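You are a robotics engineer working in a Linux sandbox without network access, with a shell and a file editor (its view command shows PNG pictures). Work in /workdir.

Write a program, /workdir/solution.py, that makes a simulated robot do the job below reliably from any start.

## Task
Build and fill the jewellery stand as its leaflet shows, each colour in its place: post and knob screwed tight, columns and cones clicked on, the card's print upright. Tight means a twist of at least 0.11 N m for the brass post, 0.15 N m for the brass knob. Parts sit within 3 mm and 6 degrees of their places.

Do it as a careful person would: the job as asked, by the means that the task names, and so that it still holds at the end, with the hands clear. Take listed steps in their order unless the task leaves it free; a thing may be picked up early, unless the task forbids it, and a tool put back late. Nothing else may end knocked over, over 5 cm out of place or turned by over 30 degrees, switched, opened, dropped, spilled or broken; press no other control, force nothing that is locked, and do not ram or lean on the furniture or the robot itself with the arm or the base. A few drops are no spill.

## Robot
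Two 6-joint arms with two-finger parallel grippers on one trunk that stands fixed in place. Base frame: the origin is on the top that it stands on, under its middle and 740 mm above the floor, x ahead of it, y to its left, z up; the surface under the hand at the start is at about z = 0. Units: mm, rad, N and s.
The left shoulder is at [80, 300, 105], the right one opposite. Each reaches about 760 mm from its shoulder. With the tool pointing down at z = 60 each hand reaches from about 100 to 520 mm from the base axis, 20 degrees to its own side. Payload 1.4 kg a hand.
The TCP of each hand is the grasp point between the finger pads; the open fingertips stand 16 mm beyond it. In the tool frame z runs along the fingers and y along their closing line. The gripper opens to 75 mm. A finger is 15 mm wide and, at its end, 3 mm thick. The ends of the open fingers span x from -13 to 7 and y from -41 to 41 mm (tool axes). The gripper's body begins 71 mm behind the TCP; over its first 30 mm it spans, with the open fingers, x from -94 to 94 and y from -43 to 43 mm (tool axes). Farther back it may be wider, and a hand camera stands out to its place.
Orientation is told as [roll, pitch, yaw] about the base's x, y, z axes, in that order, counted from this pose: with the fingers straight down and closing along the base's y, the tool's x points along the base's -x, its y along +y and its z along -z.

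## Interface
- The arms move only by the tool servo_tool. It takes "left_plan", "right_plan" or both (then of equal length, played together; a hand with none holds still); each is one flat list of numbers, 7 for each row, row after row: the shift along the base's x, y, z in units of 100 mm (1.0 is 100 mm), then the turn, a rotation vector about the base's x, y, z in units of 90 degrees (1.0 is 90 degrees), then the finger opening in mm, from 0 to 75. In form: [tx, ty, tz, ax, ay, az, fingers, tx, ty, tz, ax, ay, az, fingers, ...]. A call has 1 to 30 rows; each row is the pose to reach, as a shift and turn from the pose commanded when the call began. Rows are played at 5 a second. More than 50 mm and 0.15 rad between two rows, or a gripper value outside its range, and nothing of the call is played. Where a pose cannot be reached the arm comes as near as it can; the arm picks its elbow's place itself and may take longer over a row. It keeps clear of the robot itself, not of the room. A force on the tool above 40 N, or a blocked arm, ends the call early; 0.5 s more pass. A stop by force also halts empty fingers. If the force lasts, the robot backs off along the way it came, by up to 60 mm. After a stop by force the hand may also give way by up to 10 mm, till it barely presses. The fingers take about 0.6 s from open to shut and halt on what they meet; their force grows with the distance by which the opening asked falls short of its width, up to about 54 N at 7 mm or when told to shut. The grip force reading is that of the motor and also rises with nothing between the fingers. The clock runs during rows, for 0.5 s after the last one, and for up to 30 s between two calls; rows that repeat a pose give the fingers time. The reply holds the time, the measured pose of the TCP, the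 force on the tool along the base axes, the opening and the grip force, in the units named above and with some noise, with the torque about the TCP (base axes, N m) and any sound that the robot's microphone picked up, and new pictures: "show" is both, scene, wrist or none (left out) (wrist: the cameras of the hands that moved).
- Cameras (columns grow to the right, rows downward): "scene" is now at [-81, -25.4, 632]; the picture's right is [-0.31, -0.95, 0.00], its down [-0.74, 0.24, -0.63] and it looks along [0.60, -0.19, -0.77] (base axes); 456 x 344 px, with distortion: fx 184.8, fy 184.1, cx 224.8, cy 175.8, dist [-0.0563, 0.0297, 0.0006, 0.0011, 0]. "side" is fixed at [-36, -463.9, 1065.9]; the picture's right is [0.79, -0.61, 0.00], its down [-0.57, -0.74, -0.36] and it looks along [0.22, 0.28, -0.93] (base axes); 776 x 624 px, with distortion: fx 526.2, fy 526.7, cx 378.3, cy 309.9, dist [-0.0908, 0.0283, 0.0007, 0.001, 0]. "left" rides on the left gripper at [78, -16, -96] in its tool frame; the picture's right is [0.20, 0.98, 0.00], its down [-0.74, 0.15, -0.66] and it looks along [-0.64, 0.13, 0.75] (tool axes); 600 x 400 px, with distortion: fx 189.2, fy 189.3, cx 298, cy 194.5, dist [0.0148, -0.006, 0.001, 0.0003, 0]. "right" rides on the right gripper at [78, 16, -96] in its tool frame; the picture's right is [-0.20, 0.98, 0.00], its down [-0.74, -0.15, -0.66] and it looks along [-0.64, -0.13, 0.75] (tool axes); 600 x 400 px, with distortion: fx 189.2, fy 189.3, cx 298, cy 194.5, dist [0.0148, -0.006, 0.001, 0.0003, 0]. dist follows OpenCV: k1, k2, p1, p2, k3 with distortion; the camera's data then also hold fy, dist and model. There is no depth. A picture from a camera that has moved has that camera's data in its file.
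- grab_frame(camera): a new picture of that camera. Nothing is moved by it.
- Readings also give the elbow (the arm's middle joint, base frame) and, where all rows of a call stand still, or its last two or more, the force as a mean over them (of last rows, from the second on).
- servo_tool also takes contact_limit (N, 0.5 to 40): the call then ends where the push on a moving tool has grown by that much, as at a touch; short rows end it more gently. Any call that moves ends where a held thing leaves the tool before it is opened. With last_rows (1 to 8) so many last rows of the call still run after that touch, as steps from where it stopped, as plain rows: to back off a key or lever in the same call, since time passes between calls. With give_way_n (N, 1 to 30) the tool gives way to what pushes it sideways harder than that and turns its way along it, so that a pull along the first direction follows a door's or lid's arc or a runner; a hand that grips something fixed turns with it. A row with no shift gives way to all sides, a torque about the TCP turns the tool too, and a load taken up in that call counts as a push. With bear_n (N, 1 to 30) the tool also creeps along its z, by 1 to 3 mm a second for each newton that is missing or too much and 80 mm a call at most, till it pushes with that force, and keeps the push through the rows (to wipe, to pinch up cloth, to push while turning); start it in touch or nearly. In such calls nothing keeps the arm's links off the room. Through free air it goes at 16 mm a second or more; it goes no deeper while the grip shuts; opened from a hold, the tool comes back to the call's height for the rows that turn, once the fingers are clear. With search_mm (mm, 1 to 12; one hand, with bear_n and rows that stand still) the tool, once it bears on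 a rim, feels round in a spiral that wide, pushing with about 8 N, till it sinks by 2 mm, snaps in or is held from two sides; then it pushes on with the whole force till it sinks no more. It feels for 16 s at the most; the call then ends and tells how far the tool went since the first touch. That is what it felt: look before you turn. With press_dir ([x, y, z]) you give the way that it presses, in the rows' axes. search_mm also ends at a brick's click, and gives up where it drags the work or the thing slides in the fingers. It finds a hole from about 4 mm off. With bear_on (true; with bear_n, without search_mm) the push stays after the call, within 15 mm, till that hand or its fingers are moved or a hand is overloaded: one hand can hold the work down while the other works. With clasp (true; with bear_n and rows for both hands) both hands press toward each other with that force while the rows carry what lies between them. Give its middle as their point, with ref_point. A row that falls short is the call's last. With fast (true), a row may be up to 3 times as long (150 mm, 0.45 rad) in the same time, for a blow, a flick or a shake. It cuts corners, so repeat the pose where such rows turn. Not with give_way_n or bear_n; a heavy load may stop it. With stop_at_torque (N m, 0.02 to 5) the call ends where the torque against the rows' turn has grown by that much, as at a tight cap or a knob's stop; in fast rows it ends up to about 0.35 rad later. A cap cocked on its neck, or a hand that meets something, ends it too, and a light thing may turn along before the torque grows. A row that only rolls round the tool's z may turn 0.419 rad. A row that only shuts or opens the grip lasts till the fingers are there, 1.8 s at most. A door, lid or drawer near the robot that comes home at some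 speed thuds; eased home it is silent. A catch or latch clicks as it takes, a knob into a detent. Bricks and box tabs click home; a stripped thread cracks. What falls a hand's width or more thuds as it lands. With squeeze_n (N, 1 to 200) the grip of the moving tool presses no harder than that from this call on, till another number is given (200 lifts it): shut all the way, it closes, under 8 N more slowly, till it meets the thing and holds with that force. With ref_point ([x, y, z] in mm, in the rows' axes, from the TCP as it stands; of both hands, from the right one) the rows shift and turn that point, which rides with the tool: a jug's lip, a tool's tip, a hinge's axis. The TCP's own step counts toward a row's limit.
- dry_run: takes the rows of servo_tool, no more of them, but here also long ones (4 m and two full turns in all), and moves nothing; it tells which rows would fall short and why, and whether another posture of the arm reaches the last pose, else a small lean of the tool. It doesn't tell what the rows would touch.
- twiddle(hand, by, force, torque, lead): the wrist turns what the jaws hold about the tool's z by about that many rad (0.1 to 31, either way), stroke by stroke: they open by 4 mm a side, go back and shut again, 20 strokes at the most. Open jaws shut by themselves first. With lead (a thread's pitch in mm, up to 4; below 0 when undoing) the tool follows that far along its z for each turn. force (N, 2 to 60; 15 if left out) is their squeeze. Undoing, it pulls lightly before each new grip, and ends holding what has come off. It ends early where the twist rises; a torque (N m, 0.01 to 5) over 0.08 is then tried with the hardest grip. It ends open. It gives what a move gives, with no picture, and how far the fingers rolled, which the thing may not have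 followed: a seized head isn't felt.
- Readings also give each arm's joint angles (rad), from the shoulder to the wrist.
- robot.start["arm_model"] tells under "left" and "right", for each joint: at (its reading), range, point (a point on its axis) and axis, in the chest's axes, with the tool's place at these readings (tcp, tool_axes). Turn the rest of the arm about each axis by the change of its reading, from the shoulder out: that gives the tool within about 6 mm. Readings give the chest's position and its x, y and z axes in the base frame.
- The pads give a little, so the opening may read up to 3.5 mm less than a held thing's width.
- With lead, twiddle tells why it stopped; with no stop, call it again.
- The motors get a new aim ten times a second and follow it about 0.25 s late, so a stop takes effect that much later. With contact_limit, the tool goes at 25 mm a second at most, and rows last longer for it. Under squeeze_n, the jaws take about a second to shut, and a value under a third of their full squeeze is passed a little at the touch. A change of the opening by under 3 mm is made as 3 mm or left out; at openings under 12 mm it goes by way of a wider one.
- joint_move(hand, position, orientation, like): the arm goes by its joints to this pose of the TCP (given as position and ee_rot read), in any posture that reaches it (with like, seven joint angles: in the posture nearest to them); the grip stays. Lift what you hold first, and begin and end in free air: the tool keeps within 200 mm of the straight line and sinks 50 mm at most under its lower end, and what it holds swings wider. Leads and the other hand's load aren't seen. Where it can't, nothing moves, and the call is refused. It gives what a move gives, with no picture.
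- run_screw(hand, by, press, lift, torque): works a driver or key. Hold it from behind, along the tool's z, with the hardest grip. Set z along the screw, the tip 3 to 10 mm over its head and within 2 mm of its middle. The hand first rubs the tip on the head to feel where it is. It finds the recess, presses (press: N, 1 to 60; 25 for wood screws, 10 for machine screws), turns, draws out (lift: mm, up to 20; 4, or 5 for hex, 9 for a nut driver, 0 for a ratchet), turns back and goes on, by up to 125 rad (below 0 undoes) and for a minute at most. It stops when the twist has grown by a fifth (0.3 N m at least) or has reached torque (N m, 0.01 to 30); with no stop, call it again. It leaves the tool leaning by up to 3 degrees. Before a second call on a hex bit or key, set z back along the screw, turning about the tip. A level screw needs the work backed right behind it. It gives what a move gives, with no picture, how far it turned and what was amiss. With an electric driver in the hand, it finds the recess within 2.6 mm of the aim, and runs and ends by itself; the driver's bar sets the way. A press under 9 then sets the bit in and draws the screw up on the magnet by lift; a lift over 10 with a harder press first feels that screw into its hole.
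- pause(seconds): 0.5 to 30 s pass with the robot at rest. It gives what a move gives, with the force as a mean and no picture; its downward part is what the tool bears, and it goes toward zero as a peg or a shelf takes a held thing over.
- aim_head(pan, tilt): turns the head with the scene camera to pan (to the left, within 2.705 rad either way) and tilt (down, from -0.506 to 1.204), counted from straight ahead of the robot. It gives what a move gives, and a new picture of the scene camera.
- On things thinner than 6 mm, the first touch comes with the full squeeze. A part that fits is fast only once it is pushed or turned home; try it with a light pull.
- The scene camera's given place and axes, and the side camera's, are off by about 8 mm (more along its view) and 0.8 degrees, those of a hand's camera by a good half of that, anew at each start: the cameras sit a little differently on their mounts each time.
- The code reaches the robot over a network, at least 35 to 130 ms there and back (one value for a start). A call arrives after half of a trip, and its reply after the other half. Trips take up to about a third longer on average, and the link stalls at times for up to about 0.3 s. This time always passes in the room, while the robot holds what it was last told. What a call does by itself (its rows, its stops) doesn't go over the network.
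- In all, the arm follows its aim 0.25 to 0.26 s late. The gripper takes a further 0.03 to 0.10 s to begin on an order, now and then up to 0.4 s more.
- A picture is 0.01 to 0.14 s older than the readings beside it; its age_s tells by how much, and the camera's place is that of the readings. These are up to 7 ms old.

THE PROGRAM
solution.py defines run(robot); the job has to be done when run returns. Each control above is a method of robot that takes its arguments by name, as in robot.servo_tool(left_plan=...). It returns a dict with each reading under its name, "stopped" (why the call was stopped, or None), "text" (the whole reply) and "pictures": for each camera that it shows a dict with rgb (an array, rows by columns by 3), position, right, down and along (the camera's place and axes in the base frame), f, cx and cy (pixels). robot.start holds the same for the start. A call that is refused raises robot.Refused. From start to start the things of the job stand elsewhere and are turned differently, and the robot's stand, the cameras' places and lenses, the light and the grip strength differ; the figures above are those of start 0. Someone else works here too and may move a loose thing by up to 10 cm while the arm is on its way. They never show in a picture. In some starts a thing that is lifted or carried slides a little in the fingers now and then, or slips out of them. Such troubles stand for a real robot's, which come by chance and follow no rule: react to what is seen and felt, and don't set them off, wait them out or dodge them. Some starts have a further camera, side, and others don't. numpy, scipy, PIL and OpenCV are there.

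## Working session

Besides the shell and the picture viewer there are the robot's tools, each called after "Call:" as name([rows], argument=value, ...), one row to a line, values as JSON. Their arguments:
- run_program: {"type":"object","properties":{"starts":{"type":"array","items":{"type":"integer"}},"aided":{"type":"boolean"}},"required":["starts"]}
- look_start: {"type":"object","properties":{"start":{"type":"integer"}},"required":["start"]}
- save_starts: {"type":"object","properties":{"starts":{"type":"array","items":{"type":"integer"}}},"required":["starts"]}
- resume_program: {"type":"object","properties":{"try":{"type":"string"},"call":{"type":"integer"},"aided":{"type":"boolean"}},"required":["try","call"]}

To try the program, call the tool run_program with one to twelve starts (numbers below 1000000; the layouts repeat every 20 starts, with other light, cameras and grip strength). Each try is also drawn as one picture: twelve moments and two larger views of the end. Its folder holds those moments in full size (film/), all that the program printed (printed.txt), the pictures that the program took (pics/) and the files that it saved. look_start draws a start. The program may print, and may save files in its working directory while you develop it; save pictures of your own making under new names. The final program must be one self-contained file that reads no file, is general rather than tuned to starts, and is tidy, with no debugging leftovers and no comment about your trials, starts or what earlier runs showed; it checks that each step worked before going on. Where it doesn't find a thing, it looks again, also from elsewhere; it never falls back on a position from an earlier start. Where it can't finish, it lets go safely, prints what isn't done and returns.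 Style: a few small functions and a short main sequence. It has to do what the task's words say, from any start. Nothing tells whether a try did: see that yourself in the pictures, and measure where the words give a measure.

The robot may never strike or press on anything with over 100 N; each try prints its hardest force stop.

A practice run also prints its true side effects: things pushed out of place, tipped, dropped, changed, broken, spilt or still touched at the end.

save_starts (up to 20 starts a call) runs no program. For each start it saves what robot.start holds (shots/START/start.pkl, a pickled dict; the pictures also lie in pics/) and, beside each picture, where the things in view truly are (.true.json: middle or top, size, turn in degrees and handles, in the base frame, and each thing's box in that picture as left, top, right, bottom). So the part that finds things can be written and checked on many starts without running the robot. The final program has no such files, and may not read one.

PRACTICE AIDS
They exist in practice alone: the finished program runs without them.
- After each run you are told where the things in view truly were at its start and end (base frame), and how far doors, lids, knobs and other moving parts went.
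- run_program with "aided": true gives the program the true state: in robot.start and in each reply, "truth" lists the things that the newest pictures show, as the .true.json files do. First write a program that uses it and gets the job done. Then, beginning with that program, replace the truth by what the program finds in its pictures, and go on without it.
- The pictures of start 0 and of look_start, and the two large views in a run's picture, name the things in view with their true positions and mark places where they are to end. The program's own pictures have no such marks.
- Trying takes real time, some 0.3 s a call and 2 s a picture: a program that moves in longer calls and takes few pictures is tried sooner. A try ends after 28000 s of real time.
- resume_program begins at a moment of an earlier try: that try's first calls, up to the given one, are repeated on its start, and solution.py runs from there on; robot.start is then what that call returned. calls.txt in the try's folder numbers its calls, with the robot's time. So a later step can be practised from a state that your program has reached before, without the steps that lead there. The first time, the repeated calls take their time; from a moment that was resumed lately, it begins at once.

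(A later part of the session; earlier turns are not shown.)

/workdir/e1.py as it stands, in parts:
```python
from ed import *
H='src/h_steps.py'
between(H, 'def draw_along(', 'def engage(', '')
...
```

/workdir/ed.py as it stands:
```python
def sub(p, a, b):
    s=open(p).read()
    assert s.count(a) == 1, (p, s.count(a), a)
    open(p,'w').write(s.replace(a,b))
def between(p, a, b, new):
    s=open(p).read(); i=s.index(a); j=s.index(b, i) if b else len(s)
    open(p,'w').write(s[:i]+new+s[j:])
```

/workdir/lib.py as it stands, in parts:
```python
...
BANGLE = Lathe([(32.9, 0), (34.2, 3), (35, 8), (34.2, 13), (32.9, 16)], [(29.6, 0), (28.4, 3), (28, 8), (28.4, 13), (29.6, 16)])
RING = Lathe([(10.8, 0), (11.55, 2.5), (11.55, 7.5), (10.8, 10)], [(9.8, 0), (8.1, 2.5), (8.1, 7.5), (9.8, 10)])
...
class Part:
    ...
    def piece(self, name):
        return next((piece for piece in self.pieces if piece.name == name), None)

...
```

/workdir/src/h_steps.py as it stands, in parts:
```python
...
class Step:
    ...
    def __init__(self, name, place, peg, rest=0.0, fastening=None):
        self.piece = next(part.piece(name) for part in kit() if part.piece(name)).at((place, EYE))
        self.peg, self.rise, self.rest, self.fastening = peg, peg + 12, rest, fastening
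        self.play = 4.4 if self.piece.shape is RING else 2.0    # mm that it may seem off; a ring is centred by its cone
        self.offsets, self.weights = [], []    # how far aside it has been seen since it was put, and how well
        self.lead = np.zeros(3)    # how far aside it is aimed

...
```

```bash
cd /workdir && cat src/c_vision.py; cat build.sh
```

```text
# ---------------------------------------------------------------- pictures

# tint: (hue, half width of its hues, least saturation)
HUES = {"brass": (38, 20, 0.3), "wood": (38, 20, 0.5), "red": (0, 14, 0.5), "yellow": (45, 16, 0.5), "green": (130, 30, 0.3),
        "blue": (220, 24, 0.35), "purple": (282, 28, 0.3), "pink": (342, 18, 0.33),
        "teal": (172, 30, 0.15)}
# Where shadows mislead, ratios tell more: the weights of the logarithms of red, green and blue, and the least that counts.
RATIOS = {"brass": (vec(0.9, 0.9, -1.8), 0.36), "teal": (vec(-4, 4, 0), -1.5), "mint": (vec(-9, 9, 0), -3)}

# One finger and the gripper's body as convex pieces, in the tool frame; y counts from the pad.
FINGER = [[(6, 0, 16), (6, 2.5, 16), (-8, 0, 14), (-8, 2.5, 14), (8, 0, -15), (8, 6.5, -15), (-30, 0, -15)],
          [(8, 0, -15), (8, 6.5, -15), (-30, 0, -15), (8, 0, -62), (8, 22, -52), (8, 23, -66),
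           (-72, 0, -62), (-72, 23, -62)]]
# The mix of red, green and blue that rises most cleanly outward across the edge of a tint.
CHANNELS = {"brass": vec(-0.5, -0.2, 1), "wood": vec(0, 0, 1)}
EDGE_NOISE = 0.7    # pixels by which single edge points scatter
HALO = 0.2          # pixels by which blur makes a whole thing look larger or smaller
BODY = list(itertools.product((7, -80), (-62, 62), (-60, -85)))


def ramp(x, low, high):
    return np.clip((x - low) / (high - low), 0, 1)


def sample(image, pixels):
    flat = np.ascontiguousarray(pixels.reshape(-1, 2), np.float32)
    padded = np.resize(flat, (-(-len(flat) // 1024) + 1, 1024, 2)) if len(flat) else np.zeros((1, 1, 2), "f")
    values = cv2.remap(image, padded, None, cv2.INTER_LINEAR, borderMode=cv2.BORDER_REPLICATE)
    return values.reshape((-1,) + image.shape[2:])[:len(flat)].reshape(pixels.shape[:-1] + image.shape[2:])


class View:
    """A picture, the pose of its camera, and which of its pixels the hand itself hides."""

    def __init__(self, picture, pose=None):
        given = np.array([picture["right"], picture["down"], picture["along"]]).T
        self.picture, self.pose = picture, pose or (np.array(picture["position"]), rot(rotvec(given)))
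        self.rgb = picture["rgb"].astype(np.float32)
        self.free = np.zeros(self.rgb.shape[:2], np.float32)
        self.free[3:-3, 3:-3] = 1
        self.maps = {}

    def pixels(self, local):
        """Pixels of points given in the camera's frame."""
        p = self.picture
        k1, k2, p1, p2 = p["dist"][:4]
        depth = np.maximum(local[..., 2], 1e-3)
        x, y = local[..., 0] / depth, local[..., 1] / depth
        r2 = np.minimum(x * x + y * y, 4.5)
        k = 1 + k1 * r2 + k2 * r2 * r2
        u = p["f"] * (x * k + 2 * p1 * x * y + p2 * (r2 + 2 * x * x)) + p["cx"]
        v = p["fy"] * (y * k + p1 * (r2 + 2 * y * y) + 2 * p2 * x * y) + p["cy"]
        return np.where(local[..., 2:] > 10, np.clip(np.stack([u, v], -1), -3000, 3000), -3000)

    def project(self, points, pose=None):
        position, axes = pose or self.pose
        return self.pixels((points - position) @ axes)

    def trace(self, points, normals):
        """Pixels of outline points, and the outline's outward directions there."""
        pixels = self.project(points)
        along = self.project(points + 0.1 * unit(np.cross(normals, points - self.pose[0]))) - pixels
        across = unit(along[:, ::-1] * [1, -1])
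        outward = self.project(points + 0.1 * normals) - pixels
        return pixels, across * np.sign((across * outward).sum(1))[:, None]

    def hide_hand(self, mount, opening, margin):
        pieces = [np.array(BODY, float)]
        pieces += [(np.array(piece) + [0, opening / 2, 0]) * [1, s, 1] for piece in FINGER for s in (1, -1)]
        hidden = np.zeros(self.free.shape, np.uint8)
        for piece in pieces:
            cv2.fillConvexPoly(hidden, cv2.convexHull(np.round(self.project(piece, mount)).astype(np.int32)), 1)
        disc = cv2.getStructuringElement(cv2.MORPH_ELLIPSE, (2 * margin + 1,) * 2)
        self.free[cv2.dilate(hidden, disc) > 0] = 0

    def balanced(self):
        """The smoothed picture with the colour cast of the grey surfaces taken out."""
        rgb = cv2.GaussianBlur(self.rgb, (0, 0), 0.6)
        high, low = rgb.max(2), rgb.min(2)
        grey = (high - low < 0.3 * high) & (high > 90) & (high < 235)
        cast = np.median(rgb[grey], 0) if grey.sum() > 500 else np.ones(3, np.float32)
        return rgb * (cast.mean() / cast)

    def likeness(self, tint):
        """A map that steps up by about 1 where a thing of this tint begins."""
        if tint not in self.maps:
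            hue, saturation, value = cv2.split(cv2.cvtColor(self.balanced, cv2.COLOR_RGB2HSV))
            if tint in HUES:
                middle, width, least = HUES[tint]
                off = np.abs((hue - middle + 180) % 360 - 180)
                like = ramp(-off, -width - 8, -width) * ramp(saturation, 0.6 * least, 1.2 * least) * ramp(value, 12, 28)
            elif tint == "mint":
                like = ramp(-saturation * (hue > 90), -0.5, -0.4)
            elif tint == "light":
                like = 4.0 * np.log(value + 15) - 3 * ramp(saturation, 0.3, 0.5)
            elif tint == "black":
                like = -2.0 * np.log(np.minimum(value, 125) + 8)
            else:
                like = -3.0 * np.log(value + 15)
            if tint in RATIOS:
                weights, least = RATIOS[tint]
                like = np.clip(np.log(self.balanced + 10) @ weights - max(least, 0), min(least, 0), 2 * like)
            self.maps[tint] = like.astype(np.float32)
        return self.maps[tint]

    def contrast(self, tint, pixels, outward, gap):
        """How well the picture shows an edge of this tint within gap pixels: from 0 to 1, 0 where hidden."""
        if (tint, gap) not in self.maps:
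            self.maps[tint, gap] = cv2.GaussianBlur(self.likeness(tint), (0, 0), 0.4 * gap)
        like = self.maps[tint, gap]
        inner, outer = pixels - gap * outward, pixels + gap * outward
        step = np.clip(sample(like, inner) - sample(like, outer), -0.3, 1)
        return step * sample(self.free, inner) * sample(self.free, outer)

    def edges(self, tint, pixels, outward, reach):
        """The nearest edges of this tint across an outline: their pixels, and weights from 0 to 1."""
        offsets = np.arange(-reach - 2, reach + 2.1, 0.5)
        line = pixels[:, None] + offsets[:, None] * outward[:, None]
        sideways = 0.8 * outward[:, None, ::-1] * [1, -1]
        rgb, like = (sum(sample(image, line + k * sideways) for k in (-1, 0, 1)) / 3
                     for image in (self.rgb, self.likeness(tint)))
        change = 0.6 * (rgb[:, 6:-2] - rgb[:, 2:-6]) + 0.4 * (rgb[:, 7:-1] - rgb[:, 1:-7])
        strength = change @ CHANNELS[tint] if tint in CHANNELS else np.linalg.norm(change, axis=2)
        step = np.minimum(np.maximum(like[:, :-8], like[:, 2:-6]) - like[:, 8:], 1)
        peak = np.zeros(strength.shape, bool)
        peak[:, 1:-1] = (strength[:, 1:-1] >= strength[:, :-2]) & (strength[:, 1:-1] > strength[:, 2:])
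        offsets = offsets[4:-4]
        quality = peak * ramp(step, 0.15, 0.6) * ramp(strength, 3, 12)
        score = quality * np.sqrt(np.abs(strength)) * np.exp(-0.8 * (offsets / reach) ** 2)
        rows, best = np.arange(len(pixels)), np.clip(score.argmax(1), 1, len(offsets) - 2)
        before, top, after = (strength[rows, best + k] for k in (-1, 0, 1))
        shift = offsets[best] + 0.25 * np.clip((after - before) / np.maximum(2 * top - before - after, 1e-6), -1, 1)
        found = pixels + shift[:, None] * outward
        return found, quality[rows, best] * (sample(self.free, found) > 0.9)


def open_outline(view, thing, others=(), step=1.5):
    """The part of a thing's outline that is in the picture, neither hidden nor set off against its own tint."""
    eye = view.pose[0]
    points, normals = thing.outline(eye, step)
    nearest, alike = np.full(len(points), np.inf), np.zeros(len(points), bool)
    for other in others:
        if other is not thing and other.tint and other.may_hide(eye, thing):
            depth = other.depth(eye, points)
            alike[depth < nearest] = other.tint == thing.tint
            nearest = np.minimum(nearest, depth)
    keep = (sample(view.free, view.project(points)) > 0.9) & (nearest > 0.98) & ~alike
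    return points[keep], normals[keep]


def spread(*sigmas):
    return np.diag(np.square(sigmas))


def seek(view, pieces, pose, doubt, gaps=(6, 4, 2.5, 1.5), trials=1200):
    """Random search, within the covariance doubt, for the change of pose that shows the pieces best."""
    root, best, rng = np.linalg.cholesky(doubt), np.zeros(6), np.random.default_rng(0)
    for stage, gap in enumerate(gaps):
        now = nudged(pose, best)
        changes = rng.normal(size=(trials, 6)) @ root.T * 0.45 ** stage
        changes[0], score = 0, 0
        turns = about(2, changes[:, 5]) @ about(1, changes[:, 4]) @ about(0, changes[:, 3])
        for piece in pieces:
            points, normals = piece.carried(now).outline(view.pose[0], max(2, piece.shape.radius / 12))
            moved = (points - now[0]) @ turns.transpose(0, 2, 1) + now[0] + changes[:, None, :3]
            step = view.contrast(piece.tint, view.project(moved), view.trace(points, normals)[1], gap)
            score = score + step.sum(1) / np.sqrt(len(points) + 1)
        best = difference(nudged(now, changes[np.argmax(score)]), pose)
    return best


class Fit:
    """Lays the outlines of pieces, given in the frame pose, onto the edges of a picture.

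    doubt is the covariance of pose. The result has the new pose, its change and its doubt, and for
    each piece how many of its points were open to view and how many of them match.
    """

    def __init__(self, view, pieces, pose, doubt, others=(), reaches=(5, 3, 2), start=None):
        state = np.r_[np.zeros(6) if start is None else start, np.zeros(len(pieces))]
        prior = block_diag(np.linalg.inv(doubt), np.eye(len(pieces)) / HALO ** 2)
        for reach in reaches:
            self.pose = nudged(pose, state[:6])
            things, rows = [piece.carried(self.pose) for piece in pieces], []
            for thing in things:
                points, normals = open_outline(view, thing, things + list(others), thing.shape.step)
                pixels, outward = view.trace(points, normals)
                rows.append((points, outward) + view.edges(thing.tint, pixels, outward, reach))
            points, outward, found, weights = (np.concatenate(column) for column in zip(*rows))
            local = apply(inverse(self.pose), points)
            push = np.stack([((view.project(points + 0.01 * e) - view.project(points)) * outward).sum(1)
                             for e in EYE], 1) / 0.01
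            counts = [len(row[0]) for row in rows]
            J = np.c_[push, np.cross(points - self.pose[0], push), np.repeat(np.eye(len(pieces)), counts, 0)]
            for _ in range(4):
                miss = ((view.project(apply(self.pose, local)) - found) * outward).sum(1) + J[:, 6:] @ state[6:]
                w = weights / (1 + (4 * miss / reach) ** 2) / EDGE_NOISE ** 2
                posterior = np.linalg.inv(J.T @ (J * w[:, None]) + prior)
                state = state - posterior @ (J.T @ (w * miss) + prior @ state)
                self.change, self.doubt, self.pose = state[:6], posterior[:6, :6], nudged(pose, state[:6])
        self.halo = state[6:] #D
        matches = np.split((np.abs(miss) < 0.9) & (weights > 0.3), np.cumsum(counts)[:-1])
        self.open, self.matched = np.array(counts), np.array([m.sum() for m in matches])
        self.share = self.matched.sum() / max(self.open.sum(), 1)
        pixels_a_point = pieces[0].shape.step * view.picture["f"] / np.linalg.norm(self.pose[0] - view.pose[0])
        self.evidence = (self.matched.sum() - 0.5 * self.open.sum()) * pixels_a_point


def locate(view, pieces, pose, doubt, others=()):
    """The best of fits that begin at the pose, where a search around it ends, and nearer and farther than those."""
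    fit = Fit(view, pieces, pose, doubt, others)
    ray = np.r_[unit(pose[0] - view.pose[0]), 0, 0, 0]
    ray /= np.sqrt(ray @ np.linalg.solve(doubt, ray))
    for shift in (None, 1.2, -1.2):
        if fit.share < 0.9:
            start = seek(view, pieces, pose, doubt) if shift is None else fit.change + shift * ray
            other = Fit(view, pieces, pose, doubt, others, start=start, reaches=(5, 3, 2) if shift is None else (2, 2, 2))
            fit = other if other.matched.sum() > 1.04 * fit.matched.sum() + 2 else fit
    return fit


def share_in_view(view, thing, others):
    return len(open_outline(view, thing, others)[0]) / max(len(thing.outline(view.pose[0])[0]), 1)


def scan(view, thing, low, high, yaws=(0,), count=4):
    """The likeliest poses of a thing that stands between two corners on the table."""
    fine = float(np.clip(thing.shape.radius / 9, 2.5, 8))
    offsets = np.array([(x, y, 0) for x in np.arange(-7.5, 8) * fine for y in np.arange(-7.5, 8) * fine])
    found, like, eye = [], view.likeness(thing.tint), view.pose[0]
    for x, y in itertools.product(*(np.arange(a + 8 * fine, b + 8 * fine, 16 * fine) for a, b in zip(low, high))):
        middle = vec(x, y, thing.pose[0][2])
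        pixels = view.project(level(middle) + offsets * 1.3 + UP * thing.middle[2])
        free = sample(view.free, pixels) > 0.9
        if free.mean() < 0.2 or np.linalg.norm(middle - eye) > 2.5 * eye[2] + 100:
            continue
        if thing.tint != "light" and np.ptp(sample(like, pixels[free])) < 0.3:
            continue
        for yaw in yaws:
            pose = (middle - about(2, yaw) @ level(thing.middle), about(2, yaw) @ thing.pose[1])
            points, normals = thing.at(pose).outline(eye, max(3, thing.shape.radius / 7))
            steps = view.contrast(thing.tint, view.project(points + offsets[:, None]), view.trace(points, normals)[1], 1.6)
            scores = steps.mean(1)
            found.append((scores.max(), (pose[0] + offsets[scores.argmax()], pose[1])))
    best = []
    for score, pose in sorted(found, key=lambda f: -f[0]):
        if score > 0.12 and all(np.linalg.norm(pose[0] - other[0]) > thing.shape.radius / 2 for other in best):
            best.append(pose)
    return best[:count]
#!/bin/bash
# usage: build.sh [body]   (default: src/z_main.py)
cd /workdir
cat src/[a-y]_*.py > lib.py
cat lib.py ${1:-src/z_main.py} > solution.py
python3 -m py_compile solution.py
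```

```bash
cd /workdir && python3 - <<'E'
from ed import *
p="src/h_steps.py"
sub(p, """        self.play = 4.4 if self.piece.shape is RING else 2.0    # mm that it may seem off; a ring is centred by its cone
""", """        self.play = {BANGLE: 2.0, RING: 4.4}.get(self.piece.shape, 2.5)    # mm that it may seem off; a cone centres a ring
""")
E
cat > final.sh <<'E'
#!/bin/bash
# builds the stripped program
cd /workdir
cat src/[a-z]_*.py | grep -v '#D$' > ${1:-solution.py}
python3 -m py_compile ${1:-solution.py} && python3 lint.py ${1:-solution.py}
E
chmod +x final.sh
cat > lint.py <<'E'
import ast,sys,builtins,collections,re
src=open(sys.argv[1]).read(); t=ast.parse(src)
loads=collections.Counter(n.id for n in ast.walk(t) if isinstance(n,ast.Name) and isinstance(n.ctx,ast.Load))
attrs=collections.Counter(n.attr for n in ast.walk(t) if isinstance(n,ast.Attribute) and isinstance(n.ctx,ast.Load))
defined=set(dir(builtins))
for n in ast.walk(t):
    if isinstance(n,(ast.FunctionDef,ast.ClassDef)):
        defined.add(n.name)
        if not loads[n.name] and not attrs[n.name] and not n.name.startswith('__') and n.name!='run': print('unused def',n.name)
    if isinstance(n,ast.Name) and isinstance(n.ctx,ast.Store): defined.add(n.id)
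    if isinstance(n,ast.arg): defined.add(n.arg)
    if isinstance(n,ast.alias):
        defined.add(n.name)
        if not loads[n.name]: print('unused import',n.name)
    if isinstance(n,ast.ExceptHandler) and n.name: defined.add(n.name)
    if isinstance(n,ast.Attribute) and isinstance(n.ctx,ast.Store) and not attrs[n.attr]: print('unused attr',n.attr,n.lineno)
for k in loads:
    if k not in defined: print('undefined',k)
for n in t.body:
    if isinstance(n,ast.Assign):
        for m in ast.walk(n):
            if isinstance(m,ast.Name) and isinstance(m.ctx,ast.Store) and not loads[m.id]: print('unused global',m.id)
for f in ast.walk(t):
    if isinstance(f,ast.FunctionDef):
        L={m.id for m in ast.walk(f) if isinstance(m,ast.Name) and isinstance(m.ctx,ast.Load)}
        for m in ast.walk(f):
            if isinstance(m,ast.Name) and isinstance(m.ctx,ast.Store) and m.id not in L and m.id!='_': print('unused local',f.name,m.id)
            if isinstance(m,ast.arg) and m.arg not in L and m.arg!='self': print('unused arg',f.name,m.arg)
lines=src.split('\n'); print(len(lines),'lines; longest',sorted(((len(l),i+1) for i,l in enumerate(lines)),reverse=True)[:12])
E
./final.sh v/final_test.py; ./build.sh
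```

```text
unused import numpy
undefined np
unused arg outline step
1890 lines; longest [(141, 158), (131, 1776), (131, 1041), (129, 264), (128, 1591), (128, 1385), (128, 1205), (128, 1073), (128, 1004), (128, 265), (128, 258), (127, 1212)]
```

Call:
run_program(starts=[140,142,144,147,149,150,154,155,157,158])

```text
start 140: the program ran to its end; ended at 1561 s after 965 calls; force stops 0; side effects: none; picture: runs/032_start140/film.png
truly, at the start (base frame, mm): marble base middle [284.0, -228.0, 19.0], turned -83.0 degrees; red bangle middle [440.0, -31.0, 8.0], turned -179.0 degrees; yellow bangle middle [246.0, -14.0, 8.0], turned 174.0 degrees; green bangle middle [348.0, 115.0, 8.0], turned -167.0 degrees; blue bangle middle [155.0, 117.0, 8.0], turned 171.0 degrees; white bangle middle [536.0, 25.0, 8.0], turned 177.0 degrees; purple bangle middle [351.0, 21.0, 8.0], turned 177.0 degrees; gold ring middle [272.0, 124.0, 5.0], turned 162.0 degrees; pink ring middle [446.0, 106.0, 5.0], turned 150.0 degrees; teal ring middle [152.0, 208.0, 5.0], turned -168.0 degrees; trinket dish middle [305.0, -525.0, 8.0], turned -170.0 degrees; price card middle [164.0, -647.0, 31.0], turned -117.0 degrees; bangle column middle [446.0, -439.0, 41.0], turned -54.0 degrees; bangle column middle [391.0, -604.0, 41.0], turned -88.0 degrees; ring cone middle [155.0, -427.0, 22.0], turned -103.0 degrees; ring cone middle [311.0, -429.0, 22.0], turned -114.0 degrees
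truly, at the end (base frame, mm): marble base middle [284.0, -228.0, 19.0], turned -83.0 degrees; red bangle middle [306.0, -125.0, 26.0], turned -149.0 degrees; yellow bangle middle [306.0, -125.0, 42.0], turned 174.0 degrees; green bangle middle [306.0, -123.0, 58.0], turned 134.0 degrees; blue bangle middle [332.0, -321.0, 26.0], turned 65.0 degrees; white bangle middle [332.0, -323.0, 42.0], turned 27.0 degrees; purple bangle middle [331.0, -321.0, 58.0], turned 87.0 degrees; gold ring middle [222.0, -124.0, 35.0], turned 115.0 degrees; pink ring middle [227.0, -179.0, 35.0], turned 105.0 degrees; teal ring middle [237.0, -234.0, 35.0], turned 117.0 degrees; trinket dish middle [324.0, -223.0, 116.0], turned -109.0 degrees; price card middle [242.0, -328.0, 41.0], turned -83.0 degrees; bangle column middle [306.0, -124.0, 59.0], turned 21.0 degrees; bangle column middle [332.0, -322.0, 59.0], turned 47.0 degrees; ring cone middle [228.0, -179.0, 40.0], turned 59.0 degrees; ring cone middle [235.0, -234.0, 40.0], turned 6.0 degrees

start 142: the program ran to its end; ended at 1592 s after 1002 calls; force stops 0; side effects: none; picture: runs/032_start142/film.png
truly, at the start (base frame, mm): marble base middle [328.0, -236.0, 19.0], turned -73.0 degrees; red bangle middle [496.0, 6.0, 8.0], turned 174.0 degrees; yellow bangle middle [207.0, 5.0, 8.0], turned -163.0 degrees; green bangle middle [359.0, 114.0, 8.0], turned -180.0 degrees; blue bangle middle [212.0, 112.0, 8.0], turned 175.0 degrees; white bangle middle [463.0, 116.0, 8.0], turned -159.0 degrees; purple bangle middle [318.0, 5.0, 8.0], turned -166.0 degrees; gold ring middle [297.0, 196.0, 5.0], turned -169.0 degrees; pink ring middle [390.0, 234.0, 5.0], turned -171.0 degrees; teal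 ring middle [210.0, 230.0, 5.0], turned 180.0 degrees; trinket dish middle [349.0, -510.0, 8.0], turned -162.0 degrees; price card middle [182.0, -661.0, 31.0], turned -53.0 degrees; bangle column middle [438.0, -447.0, 41.0], turned -86.0 degrees; bangle column middle [446.0, -546.0, 41.0], turned -116.0 degrees; ring cone middle [218.0, -448.0, 22.0], turned -101.0 degrees; ring cone middle [305.0, -435.0, 22.0], turned -90.0 degrees
truly, at the end (base frame, mm): marble base middle [328.0, -236.0, 19.0], turned -73.0 degrees; red bangle middle [333.0, -131.0, 26.0], turned 100.0 degrees; yellow bangle middle [333.0, -131.0, 42.0], turned -163.0 degrees; green bangle middle [332.0, -131.0, 58.0], turned 135.0 degrees; blue bangle middle [390.0, -321.0, 26.0], turned 85.0 degrees; white bangle middle [389.0, -321.0, 42.0], turned 65.0 degrees; purple bangle middle [389.0, -322.0, 58.0], turned 119.0 degrees; gold ring middle [248.0, -145.0, 35.0], turned 129.0 degrees; pink ring middle [266.0, -199.0, 35.0], turned 84.0 degrees; teal ring middle [280.0, -251.0, 35.0], turned -60.0 degrees; trinket dish middle [366.0, -226.0, 116.0], turned -117.0 degrees; price card middle [303.0, -343.0, 41.0], turned -74.0 degrees; bangle column middle [332.0, -131.0, 59.0], turned -11.0 degrees; bangle column middle [390.0, -322.0, 59.0], turned -116.0 degrees; ring cone middle [248.0, -146.0, 40.0], turned 34.0 degrees; ring cone middle [280.0, -251.0, 40.0], turned -120.0 degrees

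start 144: the program ran to its end; ended at 1834 s after 1299 calls; force stops 0; side effects: none; picture: runs/032_start144/film.png
truly, at the start (base frame, mm): marble base middle [330.0, -241.0, 19.0], turned -80.0 degrees; red bangle middle [486.0, 3.0, 8.0], turned -159.0 degrees; yellow bangle middle [179.0, -26.0, 8.0], turned 177.0 degrees; green bangle middle [350.0, 104.0, 8.0], turned -176.0 degrees; blue bangle middle [252.0, 96.0, 8.0], turned 179.0 degrees; white bangle middle [459.0, 130.0, 8.0], turned 163.0 degrees; purple bangle middle [356.0, -15.0, 8.0], turned 174.0 degrees; gold ring middle [388.0, 233.0, 5.0], turned 164.0 degrees; pink ring middle [328.0, 220.0, 5.0], turned -176.0 degrees; teal ring middle [169.0, 173.0, 5.0], turned -145.0 degrees; trinket dish middle [315.0, -521.0, 8.0], turned 159.0 degrees; price card middle [281.0, -639.0, 31.0], turned -110.0 degrees; bangle column middle [450.0, -445.0, 41.0], turned -90.0 degrees; bangle column middle [431.0, -581.0, 41.0], turned -67.0 degrees; ring cone middle [134.0, -326.0, 22.0], turned -74.0 degrees; ring cone middle [282.0, -435.0, 22.0], turned -91.0 degrees
truly, at the end (base frame, mm): marble base middle [330.0, -241.0, 19.0], turned -80.0 degrees; red bangle middle [347.0, -135.0, 26.0], turned 140.0 degrees; yellow bangle middle [348.0, -138.0, 42.0], turned 158.0 degrees; green bangle middle [347.0, -137.0, 58.0], turned 124.0 degrees; blue bangle middle [381.0, -333.0, 26.0], turned 89.0 degrees; white bangle middle [380.0, -333.0, 42.0], turned 13.0 degrees; purple bangle middle [381.0, -332.0, 58.0], turned 100.0 degrees; gold ring middle [264.0, -141.0, 35.0], turned 106.0 degrees; pink ring middle [272.0, -197.0, 35.0], turned 140.0 degrees; teal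 ring middle [283.0, -251.0, 35.0], turned 111.0 degrees; trinket dish middle [369.0, -235.0, 116.0], turned -139.0 degrees; price card middle [292.0, -343.0, 41.0], turned -80.0 degrees; bangle column middle [348.0, -137.0, 59.0], turned -16.0 degrees; bangle column middle [382.0, -334.0, 59.0], turned -52.0 degrees; ring cone middle [281.0, -250.0, 40.0], turned -179.0 degrees; ring cone middle [262.0, -141.0, 40.0], turned 28.0 degrees

start 147: the program ran to its end; ended at 1568 s after 972 calls; force stops 0; side effects: none; picture: runs/032_start147/film.png
truly, at the start (base frame, mm): marble base middle [317.0, -242.0, 19.0], turned -92.0 degrees; red bangle middle [446.0, -14.0, 8.0], turned 178.0 degrees; yellow bangle middle [118.0, -36.0, 8.0], turned 175.0 degrees; green bangle middle [352.0, 95.0, 8.0], turned 177.0 degrees; blue bangle middle [179.0, 84.0, 8.0], turned -169.0 degrees; white bangle middle [448.0, 121.0, 8.0], turned 171.0 degrees; purple bangle middle [311.0, -27.0, 8.0], turned 174.0 degrees; gold ring middle [298.0, 172.0, 5.0], turned 174.0 degrees; pink ring middle [397.0, 232.0, 5.0], turned 152.0 degrees; teal ring middle [140.0, 184.0, 5.0], turned -149.0 degrees; trinket dish middle [346.0, -504.0, 8.0], turned -178.0 degrees; price card middle [355.0, -627.0, 31.0], turned -117.0 degrees; bangle column middle [445.0, -444.0, 41.0], turned -77.0 degrees; bangle column middle [572.0, -454.0, 41.0], turned -101.0 degrees; ring cone middle [221.0, -446.0, 22.0], turned -53.0 degrees; ring cone middle [195.0, -349.0, 22.0], turned -98.0 degrees
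truly, at the end (base frame, mm): marble base middle [317.0, -242.0, 19.0], turned -92.0 degrees; red bangle middle [356.0, -145.0, 26.0], turned -137.0 degrees; yellow bangle middle [356.0, -144.0, 42.0], turned 145.0 degrees; green bangle middle [355.0, -144.0, 58.0], turned 102.0 degrees; blue bangle middle [348.0, -341.0, 26.0], turned 71.0 degrees; white bangle middle [348.0, -342.0, 42.0], turned -9.0 degrees; purple bangle middle [347.0, -342.0, 58.0], turned 85.0 degrees; gold ring middle [272.0, -130.0, 35.0], turned 116.0 degrees; pink ring middle [269.0, -185.0, 35.0], turned 49.0 degrees; teal ring middle [268.0, -239.0, 35.0], turned 164.0 degrees; trinket dish middle [358.0, -244.0, 116.0], turned -132.0 degrees; price card middle [258.0, -334.0, 41.0], turned -93.0 degrees; bangle column middle [357.0, -143.0, 59.0], turned -17.0 degrees; bangle column middle [348.0, -343.0, 59.0], turned -161.0 degrees; ring cone middle [270.0, -185.0, 40.0], turned 82.0 degrees; ring cone middle [272.0, -130.0, 40.0], turned -68.0 degrees

start 149: the program ran to its end; ended at 1721 s after 1259 calls; force stops 0; side effects: none; picture: runs/032_start149/film.png
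truly, at the start (base frame, mm): marble base middle [299.0, -235.0, 19.0], turned -82.0 degrees; red bangle middle [445.0, -1.0, 8.0], turned -171.0 degrees; yellow bangle middle [230.0, 4.0, 8.0], turned -174.0 degrees; green bangle middle [351.0, 97.0, 8.0], turned 177.0 degrees; blue bangle middle [254.0, 124.0, 8.0], turned -174.0 degrees; white bangle middle [543.0, 86.0, 8.0], turned -167.0 degrees; purple bangle middle [346.0, -11.0, 8.0], turned 173.0 degrees; gold ring middle [425.0, 196.0, 5.0], turned 176.0 degrees; pink ring middle [331.0, 224.0, 5.0], turned 160.0 degrees; teal ring middle [129.0, 104.0, 5.0], turned 160.0 degrees; trinket dish middle [247.0, -544.0, 8.0], turned 159.0 degrees; price card middle [289.0, -665.0, 31.0], turned -121.0 degrees; bangle column middle [440.0, -453.0, 41.0], turned -103.0 degrees; bangle column middle [498.0, -527.0, 41.0], turned -94.0 degrees; ring cone middle [124.0, -391.0, 22.0], turned -101.0 degrees; ring cone middle [256.0, -450.0, 22.0], turned -76.0 degrees
truly, at the end (base frame, mm): marble base middle [299.0, -235.0, 19.0], turned -82.0 degrees; red bangle middle [318.0, -132.0, 26.0], turned 114.0 degrees; yellow bangle middle [319.0, -133.0, 42.0], turned -174.0 degrees; green bangle middle [319.0, -132.0, 58.0], turned 117.0 degrees; blue bangle middle [348.0, -329.0, 26.0], turned 51.0 degrees; white bangle middle [347.0, -328.0, 42.0], turned 42.0 degrees; purple bangle middle [349.0, -328.0, 58.0], turned 98.0 degrees; gold ring middle [234.0, -133.0, 35.0], turned 100.0 degrees; pink ring middle [243.0, -187.0, 35.0], turned 101.0 degrees; teal ring middle [250.0, -243.0, 35.0], turned 85.0 degrees; trinket dish middle [338.0, -230.0, 116.0], turned -141.0 degrees; price card middle [259.0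, -336.0, 41.0], turned -82.0 degrees; bangle column middle [348.0, -329.0, 59.0], turned -118.0 degrees; bangle column middle [319.0, -131.0, 59.0], turned -140.0 degrees; ring cone middle [250.0, -242.0, 40.0], turned 18.0 degrees; ring cone middle [242.0, -188.0, 40.0], turned 74.0 degrees

start 150: the program ran to its end; ended at 1816 s after 1847 calls; force stops 0; side effects: none; picture: runs/032_start150/film.png
truly, at the start (base frame, mm): marble base middle [296.0, -236.0, 19.0], turned -86.0 degrees; red bangle middle [450.0, -35.0, 8.0], turned -176.0 degrees; yellow bangle middle [129.0, -128.0, 8.0], turned -171.0 degrees; green bangle middle [339.0, 106.0, 8.0], turned -171.0 degrees; blue bangle middle [180.0, 87.0, 8.0], turned 157.0 degrees; white bangle middle [505.0, 83.0, 8.0], turned 178.0 degrees; purple bangle middle [287.0, -26.0, 8.0], turned -173.0 degrees; gold ring middle [388.0, 232.0, 5.0], turned 176.0 degrees; pink ring middle [422.0, 92.0, 5.0], turned 157.0 degrees; teal ring middle [182.0, 193.0, 5.0], turned -169.0 degrees; trinket dish middle [215.0, -522.0, 8.0], turned -175.0 degrees; price card middle [208.0, -640.0, 31.0], turned -80.0 degrees; bangle column middle [439.0, -426.0, 41.0], turned -88.0 degrees; bangle column middle [491.0, -517.0, 41.0], turned -80.0 degrees; ring cone middle [116.0, -368.0, 22.0], turned -126.0 degrees; ring cone middle [291.0, -456.0, 22.0], turned -81.0 degrees
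truly, at the end (base frame, mm): marble base middle [296.0, -236.0, 19.0], turned -86.0 degrees; red bangle middle [323.0, -136.0, 26.0], turned -146.0 degrees; yellow bangle middle [323.0, -135.0, 42.0], turned -156.0 degrees; green bangle middle [322.0, -134.0, 58.0], turned 129.0 degrees; blue bangle middle [336.0, -333.0, 26.0], turned 51.0 degrees; white bangle middle [337.0, -334.0, 42.0], turned 28.0 degrees; purple bangle middle [337.0, -332.0, 58.0], turned 97.0 degrees; gold ring middle [239.0, -129.0, 35.0], turned 99.0 degrees; pink ring middle [243.0, -186.0, 35.0], turned 127.0 degrees; teal ring middle [247.0, -241.0, 35.0], turned 147.0 degrees; trinket dish middle [336.0, -234.0, 116.0], turned -100.0 degrees; price card middle [247.0, -334.0, 41.0], turned -86.0 degrees; bangle column middle [324.0, -134.0, 59.0], turned 2.0 degrees; bangle column middle [337.0, -334.0, 59.0], turned 23.0 degrees; ring cone middle [246.0, -240.0, 40.0], turned -126.0 degrees; ring cone middle [242.0, -185.0, 40.0], turned 32.0 degrees

start 154: the program ran to its end; ended at 1751 s after 1096 calls; force stops 0; side effects: none; picture: runs/032_start154/film.png
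truly, at the start (base frame, mm): marble base middle [302.0, -236.0, 19.0], turned -88.0 degrees; red bangle middle [464.0, -4.0, 8.0], turned 179.0 degrees; yellow bangle middle [191.0, -17.0, 8.0], turned -159.0 degrees; green bangle middle [352.0, 95.0, 8.0], turned -170.0 degrees; blue bangle middle [132.0, 103.0, 8.0], turned 163.0 degrees; white bangle middle [467.0, 138.0, 8.0], turned 156.0 degrees; purple bangle middle [341.0, -23.0, 8.0], turned 167.0 degrees; gold ring middle [206.0, 130.0, 5.0], turned -160.0 degrees; pink ring middle [326.0, 192.0, 5.0], turned 158.0 degrees; teal ring middle [255.0, 194.0, 5.0], turned 165.0 degrees; trinket dish middle [376.0, -543.0, 8.0], turned 173.0 degrees; price card middle [211.0, -629.0, 31.0], turned -110.0 degrees; bangle column middle [448.0, -422.0, 41.0], turned -66.0 degrees; bangle column middle [476.0, -561.0, 41.0], turned -80.0 degrees; ring cone middle [135.0, -336.0, 22.0], turned -105.0 degrees; ring cone middle [199.0, -425.0, 22.0], turned -99.0 degrees
truly, at the end (base frame, mm): marble base middle [302.0, -236.0, 19.0], turned -88.0 degrees; red bangle middle [335.0, -136.0, 26.0], turned 164.0 degrees; yellow bangle middle [335.0, -135.0, 42.0], turned -159.0 degrees; green bangle middle [334.0, -134.0, 58.0], turned 130.0 degrees; blue bangle middle [340.0, -335.0, 26.0], turned 58.0 degrees; white bangle middle [339.0, -334.0, 42.0], turned -9.0 degrees; purple bangle middle [340.0, -334.0, 58.0], turned 77.0 degrees; gold ring middle [249.0, -127.0, 35.0], turned 156.0 degrees; pink ring middle [251.0, -183.0, 35.0], turned 38.0 degrees; teal ring middle [254.0, -238.0, 35.0], turned 121.0 degrees; trinket dish middle [342.0, -235.0, 116.0], turned -173.0 degrees; price card middle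 [250.0, -333.0, 41.0], turned -88.0 degrees; bangle column middle [334.0, -135.0, 59.0], turned -6.0 degrees; bangle column middle [340.0, -335.0, 59.0], turned 25.0 degrees; ring cone middle [251.0, -182.0, 40.0], turned -40.0 degrees; ring cone middle [249.0, -127.0, 40.0], turned 20.0 degrees

start 155: the program ran to its end; ended at 1707 s after 1073 calls; force stops 0; side effects: none; picture: runs/032_start155/film.png
truly, at the start (base frame, mm): marble base middle [292.0, -240.0, 19.0], turned -81.0 degrees; red bangle middle [444.0, -18.0, 8.0], turned 175.0 degrees; yellow bangle middle [174.0, -16.0, 8.0], turned 173.0 degrees; green bangle middle [351.0, 112.0, 8.0], turned 175.0 degrees; blue bangle middle [118.0, 91.0, 8.0], turned -157.0 degrees; white bangle middle [539.0, 95.0, 8.0], turned 173.0 degrees; purple bangle middle [291.0, -3.0, 8.0], turned 169.0 degrees; gold ring middle [304.0, 195.0, 5.0], turned 172.0 degrees; pink ring middle [498.0, 170.0, 5.0], turned 146.0 degrees; teal ring middle [253.0, 238.0, 5.0], turned 160.0 degrees; trinket dish middle [316.0, -514.0, 8.0], turned -174.0 degrees; price card middle [229.0, -635.0, 31.0], turned -92.0 degrees; bangle column middle [430.0, -447.0, 41.0], turned -88.0 degrees; bangle column middle [420.0, -585.0, 41.0], turned -113.0 degrees; ring cone middle [139.0, -343.0, 22.0], turned -101.0 degrees; ring cone middle [306.0, -440.0, 22.0], turned -64.0 degrees
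truly, at the end (base frame, mm): marble base middle [292.0, -240.0, 19.0], turned -81.0 degrees; red bangle middle [312.0, -137.0, 26.0], turned -110.0 degrees; yellow bangle middle [310.0, -136.0, 42.0], turned 172.0 degrees; green bangle middle [311.0, -136.0, 58.0], turned 121.0 degrees; blue bangle middle [340.0, -332.0, 26.0], turned 98.0 degrees; white bangle middle [340.0, -333.0, 42.0], turned 23.0 degrees; purple bangle middle [341.0, -333.0, 58.0], turned 94.0 degrees; gold ring middle [227.0, -139.0, 35.0], turned 112.0 degrees; pink ring middle [236.0, -193.0, 35.0], turned 88.0 degrees; teal ring middle [244.0, -247.0, 35.0], turned 103.0 degrees; trinket dish middle [331.0, -234.0, 116.0], turned -114.0 degrees; price card middle [252.0, -341.0, 41.0], turned -82.0 degrees; bangle column middle [341.0, -333.0, 59.0], turned -88.0 degrees; bangle column middle [312.0, -136.0, 59.0], turned -8.0 degrees; ring cone middle [242.0, -247.0, 40.0], turned -131.0 degrees; ring cone middle [226.0, -138.0, 40.0], turned 41.0 degrees

start 157: the program ran to its end; ended at 1639 s after 1075 calls; force stops 0; side effects: none; picture: runs/032_start157/film.png
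truly, at the start (base frame, mm): marble base middle [264.0, -248.0, 19.0], turned -95.0 degrees; red bangle middle [447.0, -59.0, 8.0], turned 165.0 degrees; yellow bangle middle [169.0, -6.0, 8.0], turned -156.0 degrees; green bangle middle [339.0, 123.0, 8.0], turned 173.0 degrees; blue bangle middle [225.0, 116.0, 8.0], turned -174.0 degrees; white bangle middle [494.0, 123.0, 8.0], turned 171.0 degrees; purple bangle middle [341.0, -19.0, 8.0], turned 158.0 degrees; gold ring middle [290.0, 233.0, 5.0], turned -164.0 degrees; pink ring middle [409.0, 217.0, 5.0], turned 179.0 degrees; teal ring middle [155.0, 114.0, 5.0], turned -147.0 degrees; trinket dish middle [305.0, -525.0, 8.0], turned -156.0 degrees; price card middle [236.0, -662.0, 31.0], turned -69.0 degrees; bangle column middle [456.0, -391.0, 41.0], turned -121.0 degrees; bangle column middle [422.0, -518.0, 41.0], turned -69.0 degrees; ring cone middle [254.0, -442.0, 22.0], turned -97.0 degrees; ring cone middle [329.0, -438.0, 22.0], turned -90.0 degrees
truly, at the end (base frame, mm): marble base middle [264.0, -249.0, 19.0], turned -95.0 degrees; red bangle middle [308.0, -152.0, 26.0], turned -149.0 degrees; yellow bangle middle [307.0, -151.0, 42.0], turned -170.0 degrees; green bangle middle [307.0, -152.0, 58.0], turned 98.0 degrees; blue bangle middle [289.0, -350.0, 26.0], turned 35.0 degrees; white bangle middle [291.0, -350.0, 42.0], turned 5.0 degrees; purple bangle middle [290.0, -349.0, 58.0], turned 83.0 degrees; gold ring middle [224.0, -134.0, 35.0], turned 108.0 degrees; pink ring middle [220.0, -188.0, 35.0], turned 104.0 degrees; teal ring middle [215.0, -243.0, 35.0], turned -146.0 degrees; trinket dish middle [303.0, -251.0, 116.0], turned -98.0 degrees; price card middle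 [202.0, -338.0, 41.0], turned -95.0 degrees; bangle column middle [291.0, -351.0, 59.0], turned -151.0 degrees; bangle column middle [307.0, -152.0, 59.0], turned 5.0 degrees; ring cone middle [223.0, -135.0, 40.0], turned 7.0 degrees; ring cone middle [219.0, -190.0, 40.0], turned 89.0 degrees

start 158: the program ran to its end; ended at 1594 s after 1033 calls; force stops 0; side effects: none; picture: runs/032_start158/film.png
truly, at the start (base frame, mm): marble base middle [324.0, -242.0, 19.0], turned -81.0 degrees; red bangle middle [453.0, -12.0, 8.0], turned 177.0 degrees; yellow bangle middle [135.0, 0.0, 8.0], turned 151.0 degrees; green bangle middle [336.0, 126.0, 8.0], turned -176.0 degrees; blue bangle middle [158.0, 127.0, 8.0], turned -172.0 degrees; white bangle middle [504.0, 111.0, 8.0], turned -147.0 degrees; purple bangle middle [256.0, 16.0, 8.0], turned 163.0 degrees; gold ring middle [353.0, 234.0, 5.0], turned 171.0 degrees; pink ring middle [406.0, 153.0, 5.0], turned -165.0 degrees; teal ring middle [188.0, 226.0, 5.0], turned -167.0 degrees; trinket dish middle [248.0, -549.0, 8.0], turned -178.0 degrees; price card middle [400.0, -656.0, 31.0], turned -81.0 degrees; bangle column middle [491.0, -465.0, 41.0], turned -94.0 degrees; bangle column middle [456.0, -537.0, 41.0], turned -83.0 degrees; ring cone middle [178.0, -329.0, 22.0], turned -86.0 degrees; ring cone middle [216.0, -440.0, 22.0], turned -110.0 degrees
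truly, at the end (base frame, mm): marble base middle [324.0, -242.0, 19.0], turned -81.0 degrees; red bangle middle [342.0, -139.0, 26.0], turned -123.0 degrees; yellow bangle middle [341.0, -138.0, 42.0], turned 136.0 degrees; green bangle middle [343.0, -138.0, 58.0], turned 128.0 degrees; blue bangle middle [373.0, -334.0, 26.0], turned 84.0 degrees; white bangle middle [374.0, -336.0, 42.0], turned 49.0 degrees; purple bangle middle [374.0, -334.0, 58.0], turned 73.0 degrees; gold ring middle [258.0, -142.0, 35.0], turned 92.0 degrees; pink ring middle [268.0, -194.0, 35.0], turned 137.0 degrees; teal ring middle [275.0, -250.0, 35.0], turned 120.0 degrees; trinket dish middle [363.0, -236.0, 116.0], turned -118.0 degrees; price card middle [284.0, -345.0, 41.0], turned -81.0 degrees; bangle column middle [374.0, -335.0, 59.0], turned 11.0 degrees; bangle column middle [343.0, -138.0, 59.0], turned 51.0 degrees; ring cone middle [258.0, -141.0, 40.0], turned 34.0 degrees; ring cone middle [266.0, -195.0, 40.0], turned 25.0 degrees
```

```bash
cd /workdir; grep "TROUBLE\|FAILED\|CRASH\|DROPPED\|SLID\|END" runs/032_start*/dbg.txt | sed 's/runs.032_start//; s/.dbg.txt//' | cut -c1-170; grep -c "out of reach" runs/032_start*/dbg.txt | tr '\n' ' '; cat runs/032_start*/printed.txt | head; grep -h "slotted" runs/032_start*/dbg.txt | cut -c1-40
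```

```text
140:END 0 t1561 cpu 100
142:END 0 t1592 cpu 100
144:TROUBLE Trouble('the yellow bangle is not where it was') t933
144:END 0 t1834 cpu 109
147:END 0 t1568 cpu 98
149:END 0 t1721 cpu 107
150:TROUBLE Trouble('the green bangle is not on its place') t1138
150:TROUBLE Trouble('stopped in row 7 (right hand): the held thing left the tool; the commanded pose is now the measured one') t1249
150:DROPPED cone [ 319.2 -386.   186.7]
150:TROUBLE Trouble('the fingers do not get down beside the cone') t1363
150:END 0 t1816 cpu 136
154:TROUBLE Trouble('the fingers do not get down beside the dish') t318
154:TROUBLE Trouble('the yellow bangle is not on its place') t942
154:TROUBLE Trouble('the cone is not where it was') t1301
154:END 0 t1751 cpu 126
155:TROUBLE Trouble('stopped in row 7 (right hand): the held thing left the tool; the commanded pose is now the measured one') t323
155:DROPPED dish [ 355.7 -435.6  206.2]
155:TROUBLE Trouble('stopped in row 11 (left hand): the held thing left the tool; the commanded pose is now the measured one') t1084
155:DROPPED green bangle [119.    3.2  45.3]
155:TROUBLE Trouble('the purple bangle is not on its place') t1226
155:  held [31] [48] [  1.5  -0.3   0.3   3.7 -17.1  -0.3] SLID [41] [  1.8  -0.8   0.7   0.3 -53.6   1.2] w 21.9
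155:END 0 t1707 cpu 123
157:  held [62] [133] [ 1.  -0.3  1.5 -9.7  5.2  1.9] SLID [150] [  3.5  -0.3  14.   -8.9 -10.2   1.5] w 48.8
157:TROUBLE Trouble('the red bangle is not on its place') t794
157:END 0 t1639 cpu 107
158:TROUBLE Trouble('the green bangle is not where it was') t1017
158:END 0 t1594 cpu 107
runs/032_start140/dbg.txt:0 runs/032_start142/dbg.txt:2 runs/032_start144/dbg.txt:0 runs/032_start147/dbg.txt:0 runs/032_start149/dbg.txt:6 runs/032_start150/dbg.txt:1 runs/032_start154/dbg.txt:0 runs/032_start155/dbg.txt:0 runs/032_start157/dbg.txt:0 runs/032_start158/dbg.txt:0   slotted [-0.  -0.1 -3.6] t1545 F[-0.7,
  slotted [ 0.4  0.1 -3.7] t1576 F[-0.9,
  slotted [-0.6  0.1 -2.8] t1818 F[-0.2,
  slotted [-0.5 -0.2 -2. ] t1551 F[2.4, 
  slotted [-1.2  0.3 -2.6] t1704 F[-1.0,
  slotted [-0.7  0.6 -3.1] t1800 F[-0.2,
  slotted [ 1.5 -0.  -4. ] t1734 F[-0.1,
  slotted [-0.6 -0.2 -2.7] t1690 F[-0.9,
  slotted [-0.3 -0.4 -4.4] t1622 F[-1.4,
  slotted [ 1.7 -0.3 -2.2] t1579 F[-0.2,
```

```bash
cd /workdir && cat x9.py; grep -B14 -A40 "DROPPED cone" runs/032_start150/dbg.txt | grep -v "settled\|sink" | cut -c1-170 | head -50
```

```text
import os, traceback
def drop(cell, step, rng):
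    pick(cell, step); arm = cell.arm
    things = cell.things()
    spots = np.array(list(itertools.product(np.arange(150, 460, 15), np.arange(-600, 150, 15), [0.0])))
    gaps = np.min([t.distance(spots + UP * 5) for t in things], 0)
    ok = spots[(gaps > 50) & (abs(np.linalg.norm(spots - arm.foot, axis=1) - 300) < 90)]
    spot = ok[rng.integers(len(ok))]; yaw = np.arctan2(*(spot - arm.foot)[1::-1])
    lean = rng.uniform(.7, 1.2)
    cell.reach([(spot + UP * h, hand_axes(yaw + d, lean)) for h in (rng.uniform(90, 130), 150) for d in (rng.uniform(-1, 1), 0)])
    say("DROP", step.piece.name, arm.pose[0], "t%.0f" % arm.reply["time"])
    arm.grip(75); cell.give_back(arm, dropped=True)
def run(robot):
    cell = Cell(robot); rng = np.random.default_rng(int(sum(robot.start["right_position"]) ** 2))
    S = {s.piece.name: s for s in leaflet_steps()}
    try:
        persist(cell, Cell.survey, attempts=2)
        for name in ['knob', 'cone', 'column', ['post', 'dish', 'gold ring'][rng.integers(3)]]:
            try:
                persist(cell, drop, S[name], rng, attempts=2)
                persist(cell, fetch, S[name], attempts=4)
                say("GOT", name, "t%.0f" % cell.arm.reply["time"], "cpu %.0f" % __import__("time").process_time())
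                persist(cell, set_aside, attempts=1)
            except Trouble as t:
                say("FAILED", name, t); persist(cell, finish, attempts=2)
        persist(cell, finish, attempts=2)
    except Exception: say("CRASH", traceback.format_exc()[-900:])
    say("END", "t%.0f" % cell.arm.reply["time"], "cpu %.0f" % __import__("time").process_time())
  reach 0 lack 0 [ 258.9 -444.1  175.2] yaw -0.57 lean 0.15 top 199
pick cone right [ 302.3 -456.6   -0.4] tilt 0.01 cost 0.5 t1236
  reach 0 lack 0 [ 300.9 -455.7   29.9] yaw -0.52 lean 0.20 top 81
  sight cone [102] [105] [ 1.1  1.1  0.1 -2.2  0.4 -0.2]
  sight cone [101] [105] [-0.4  0.5  0.2 -1.9  0.4 -0. ]
  down [-1.6  0.3 -0.8] t1242 F[0.4, -0.6, 2.5] M[0.04, 0.01, 0.07] w40.6 f0 
  shut t1244 F[-0.6, -1.2, 3.8] M[0.05, 0.0, 0.04] w12.5 f56 
  held [55] [56] [  0.7  -0.5  -0.9  -0.2 -10.8   0. ]  [56] [  2.   -0.3  -1.9   3.6 -47.2  -0.5] w 12.5
put cone t1246
  reach 0 lack 0 [ 254.6 -181.5   48.7] yaw 1.57 lean 0.19 top 179
  STOP t1248 F[0.3, 0.0, 0.1] M[-0.01, 0.02, 0.01] w0.0 f37 heard: thud stopped in row 7 (right hand): the held thing left the tool; the commanded pose is now the measure
TROUBLE Trouble('stopped in row 7 (right hand): the held thing left the tool; the commanded pose is now the measured one') t1249
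DROPPED cone [ 319.2 -386.   186.7]
  reach 0 lack 0 [ 235.6 -268.   179.3] yaw 0.26 lean 0.30 top 178
  gauge slab True 705 847 [-0.9 -2.3 -0.8 -3.7  3.1  1.7]
  reach 0 lack 0 [ 257.9 -443.1  175.2] yaw -0.57 lean 0.15 top 175
  found cone [ 302.1 -426.    19. ] [(53, 0.95, 114, 0), (49, 1.0, 0, 22), (49, 1.0, 0, 22), (49, 1.0, 1, 22), (31, 0.91, 137, 14), (31, 0.91, 44, 16)]
  reach 0 lack 0 [ 311.9 -449.3  124.2] yaw 0.23 lean 0.15 top 124
  reach 0 lack 0 [ 303.  -426.4  124.2] yaw -1.17 lean 0.15 top 124
  found cone [ 313.2 -429.8   -1.4] [(123, 0.99, 1, 0), (123, 1.0, 1, 2), (122, 1.0, 0, 2), (122, 0.94, 0, 1), (30, 0.9, 41, 10), (30, 0.86, 41, 10)]
pick cone right [ 313.2 -429.8   -1.4] tilt 0.02 cost 0.5 t1271
  reach 0 lack 0 [ 311.6 -429.4   29. ] yaw -0.26 lean 0.20 top 82
  sight cone [105] [105] [-0.1  1.3  0.7  0.8 -1.   0.9]
  sight cone [103] [105] [-0.1  0.2  0.   0.5 -0.8  0.1]
  down [ 0.2  0.9 -0.1] t1294 F[-1.3, -0.7, 1.3] M[-0.04, 0.05, 0.06] w40.0 f0 
  shut t1296 F[-0.9, -0.4, 1.1] M[0.03, 0.06, -0.01] w12.5 f55 
  held [53] [53] [  0.3  -0.5  -1.    3.2 -19.   -0. ]  [53] [  1.9  -0.4  -2.4   3.7 -59.9  -0.1] w 12.5
put cone t1298
  reach 0 lack 0 [ 254.3 -184.3   47.5] yaw 1.57 lean 0.18 top 179
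  gauge slab True 257 304 [ 0.3  0.9  0.3  3.4 -1.4 -0.4]
  held [49] [52] [ -0.1  -0.4  -0.6   5.9 -11.7  -0.7]  [50] [  1.1  -0.3  -1.3   6.1 -47.   -0.6] w 12.5
  gauge slab True 257 327 [-0.4  0.3 -0.   1.8  1.4  0.2]
  held [53] [53] [  0.1  -0.4  -0.5   3.8 -23.5  -0.2]  [53] [  1.2  -0.3  -1.5   5.1 -52.1  -0.4] w 12.5
  peck (0, 0) at [-0.9  2.5  9.8] depth -0.8 t1308 F[-0.1, 1.7, 10.9] M[0.07, 0.02, -0.06] w12.5 f55 
  gauge slab True 240 303 [-0.1  0.7  0.2  2.3  0.9  0.4]
  held [51] [53] [  0.2  -0.4  -0.4   3.8 -26.5  -0.3]  [51] [  1.3  -0.3  -1.4   5.2 -54.6  -0.5] w 12.5
  peck (0, 0) at [ 0.7 -0.1  0.5] depth 8.5 t1315 F[-1.1, 0.6, 8.3] M[0.05, -0.01, 0.02] w12.5 f55 
  gauge slab True 222 281 [-0.4  0.4 -0.1 -2.   1.4  0.4]
  held [50] [51] [ 0.2 -0.3 -0.8  5.3 -1.8 -0.7]  [50] [  1.   -0.2  -1.6   4.9 -19.1  -0.6] w 12.5
  engaged [-0.1 -0.4  1.4]
  press 15 [-1.2  0.2 -0.6] t1317 F[-1.2, -0.6, 13.3] M[0.34, -0.19, 0.0] w12.5 f55 heard: snap
  gauge slab True 324 384 [-0.3  1.   0.3  4.3  0.7  2.7]
```

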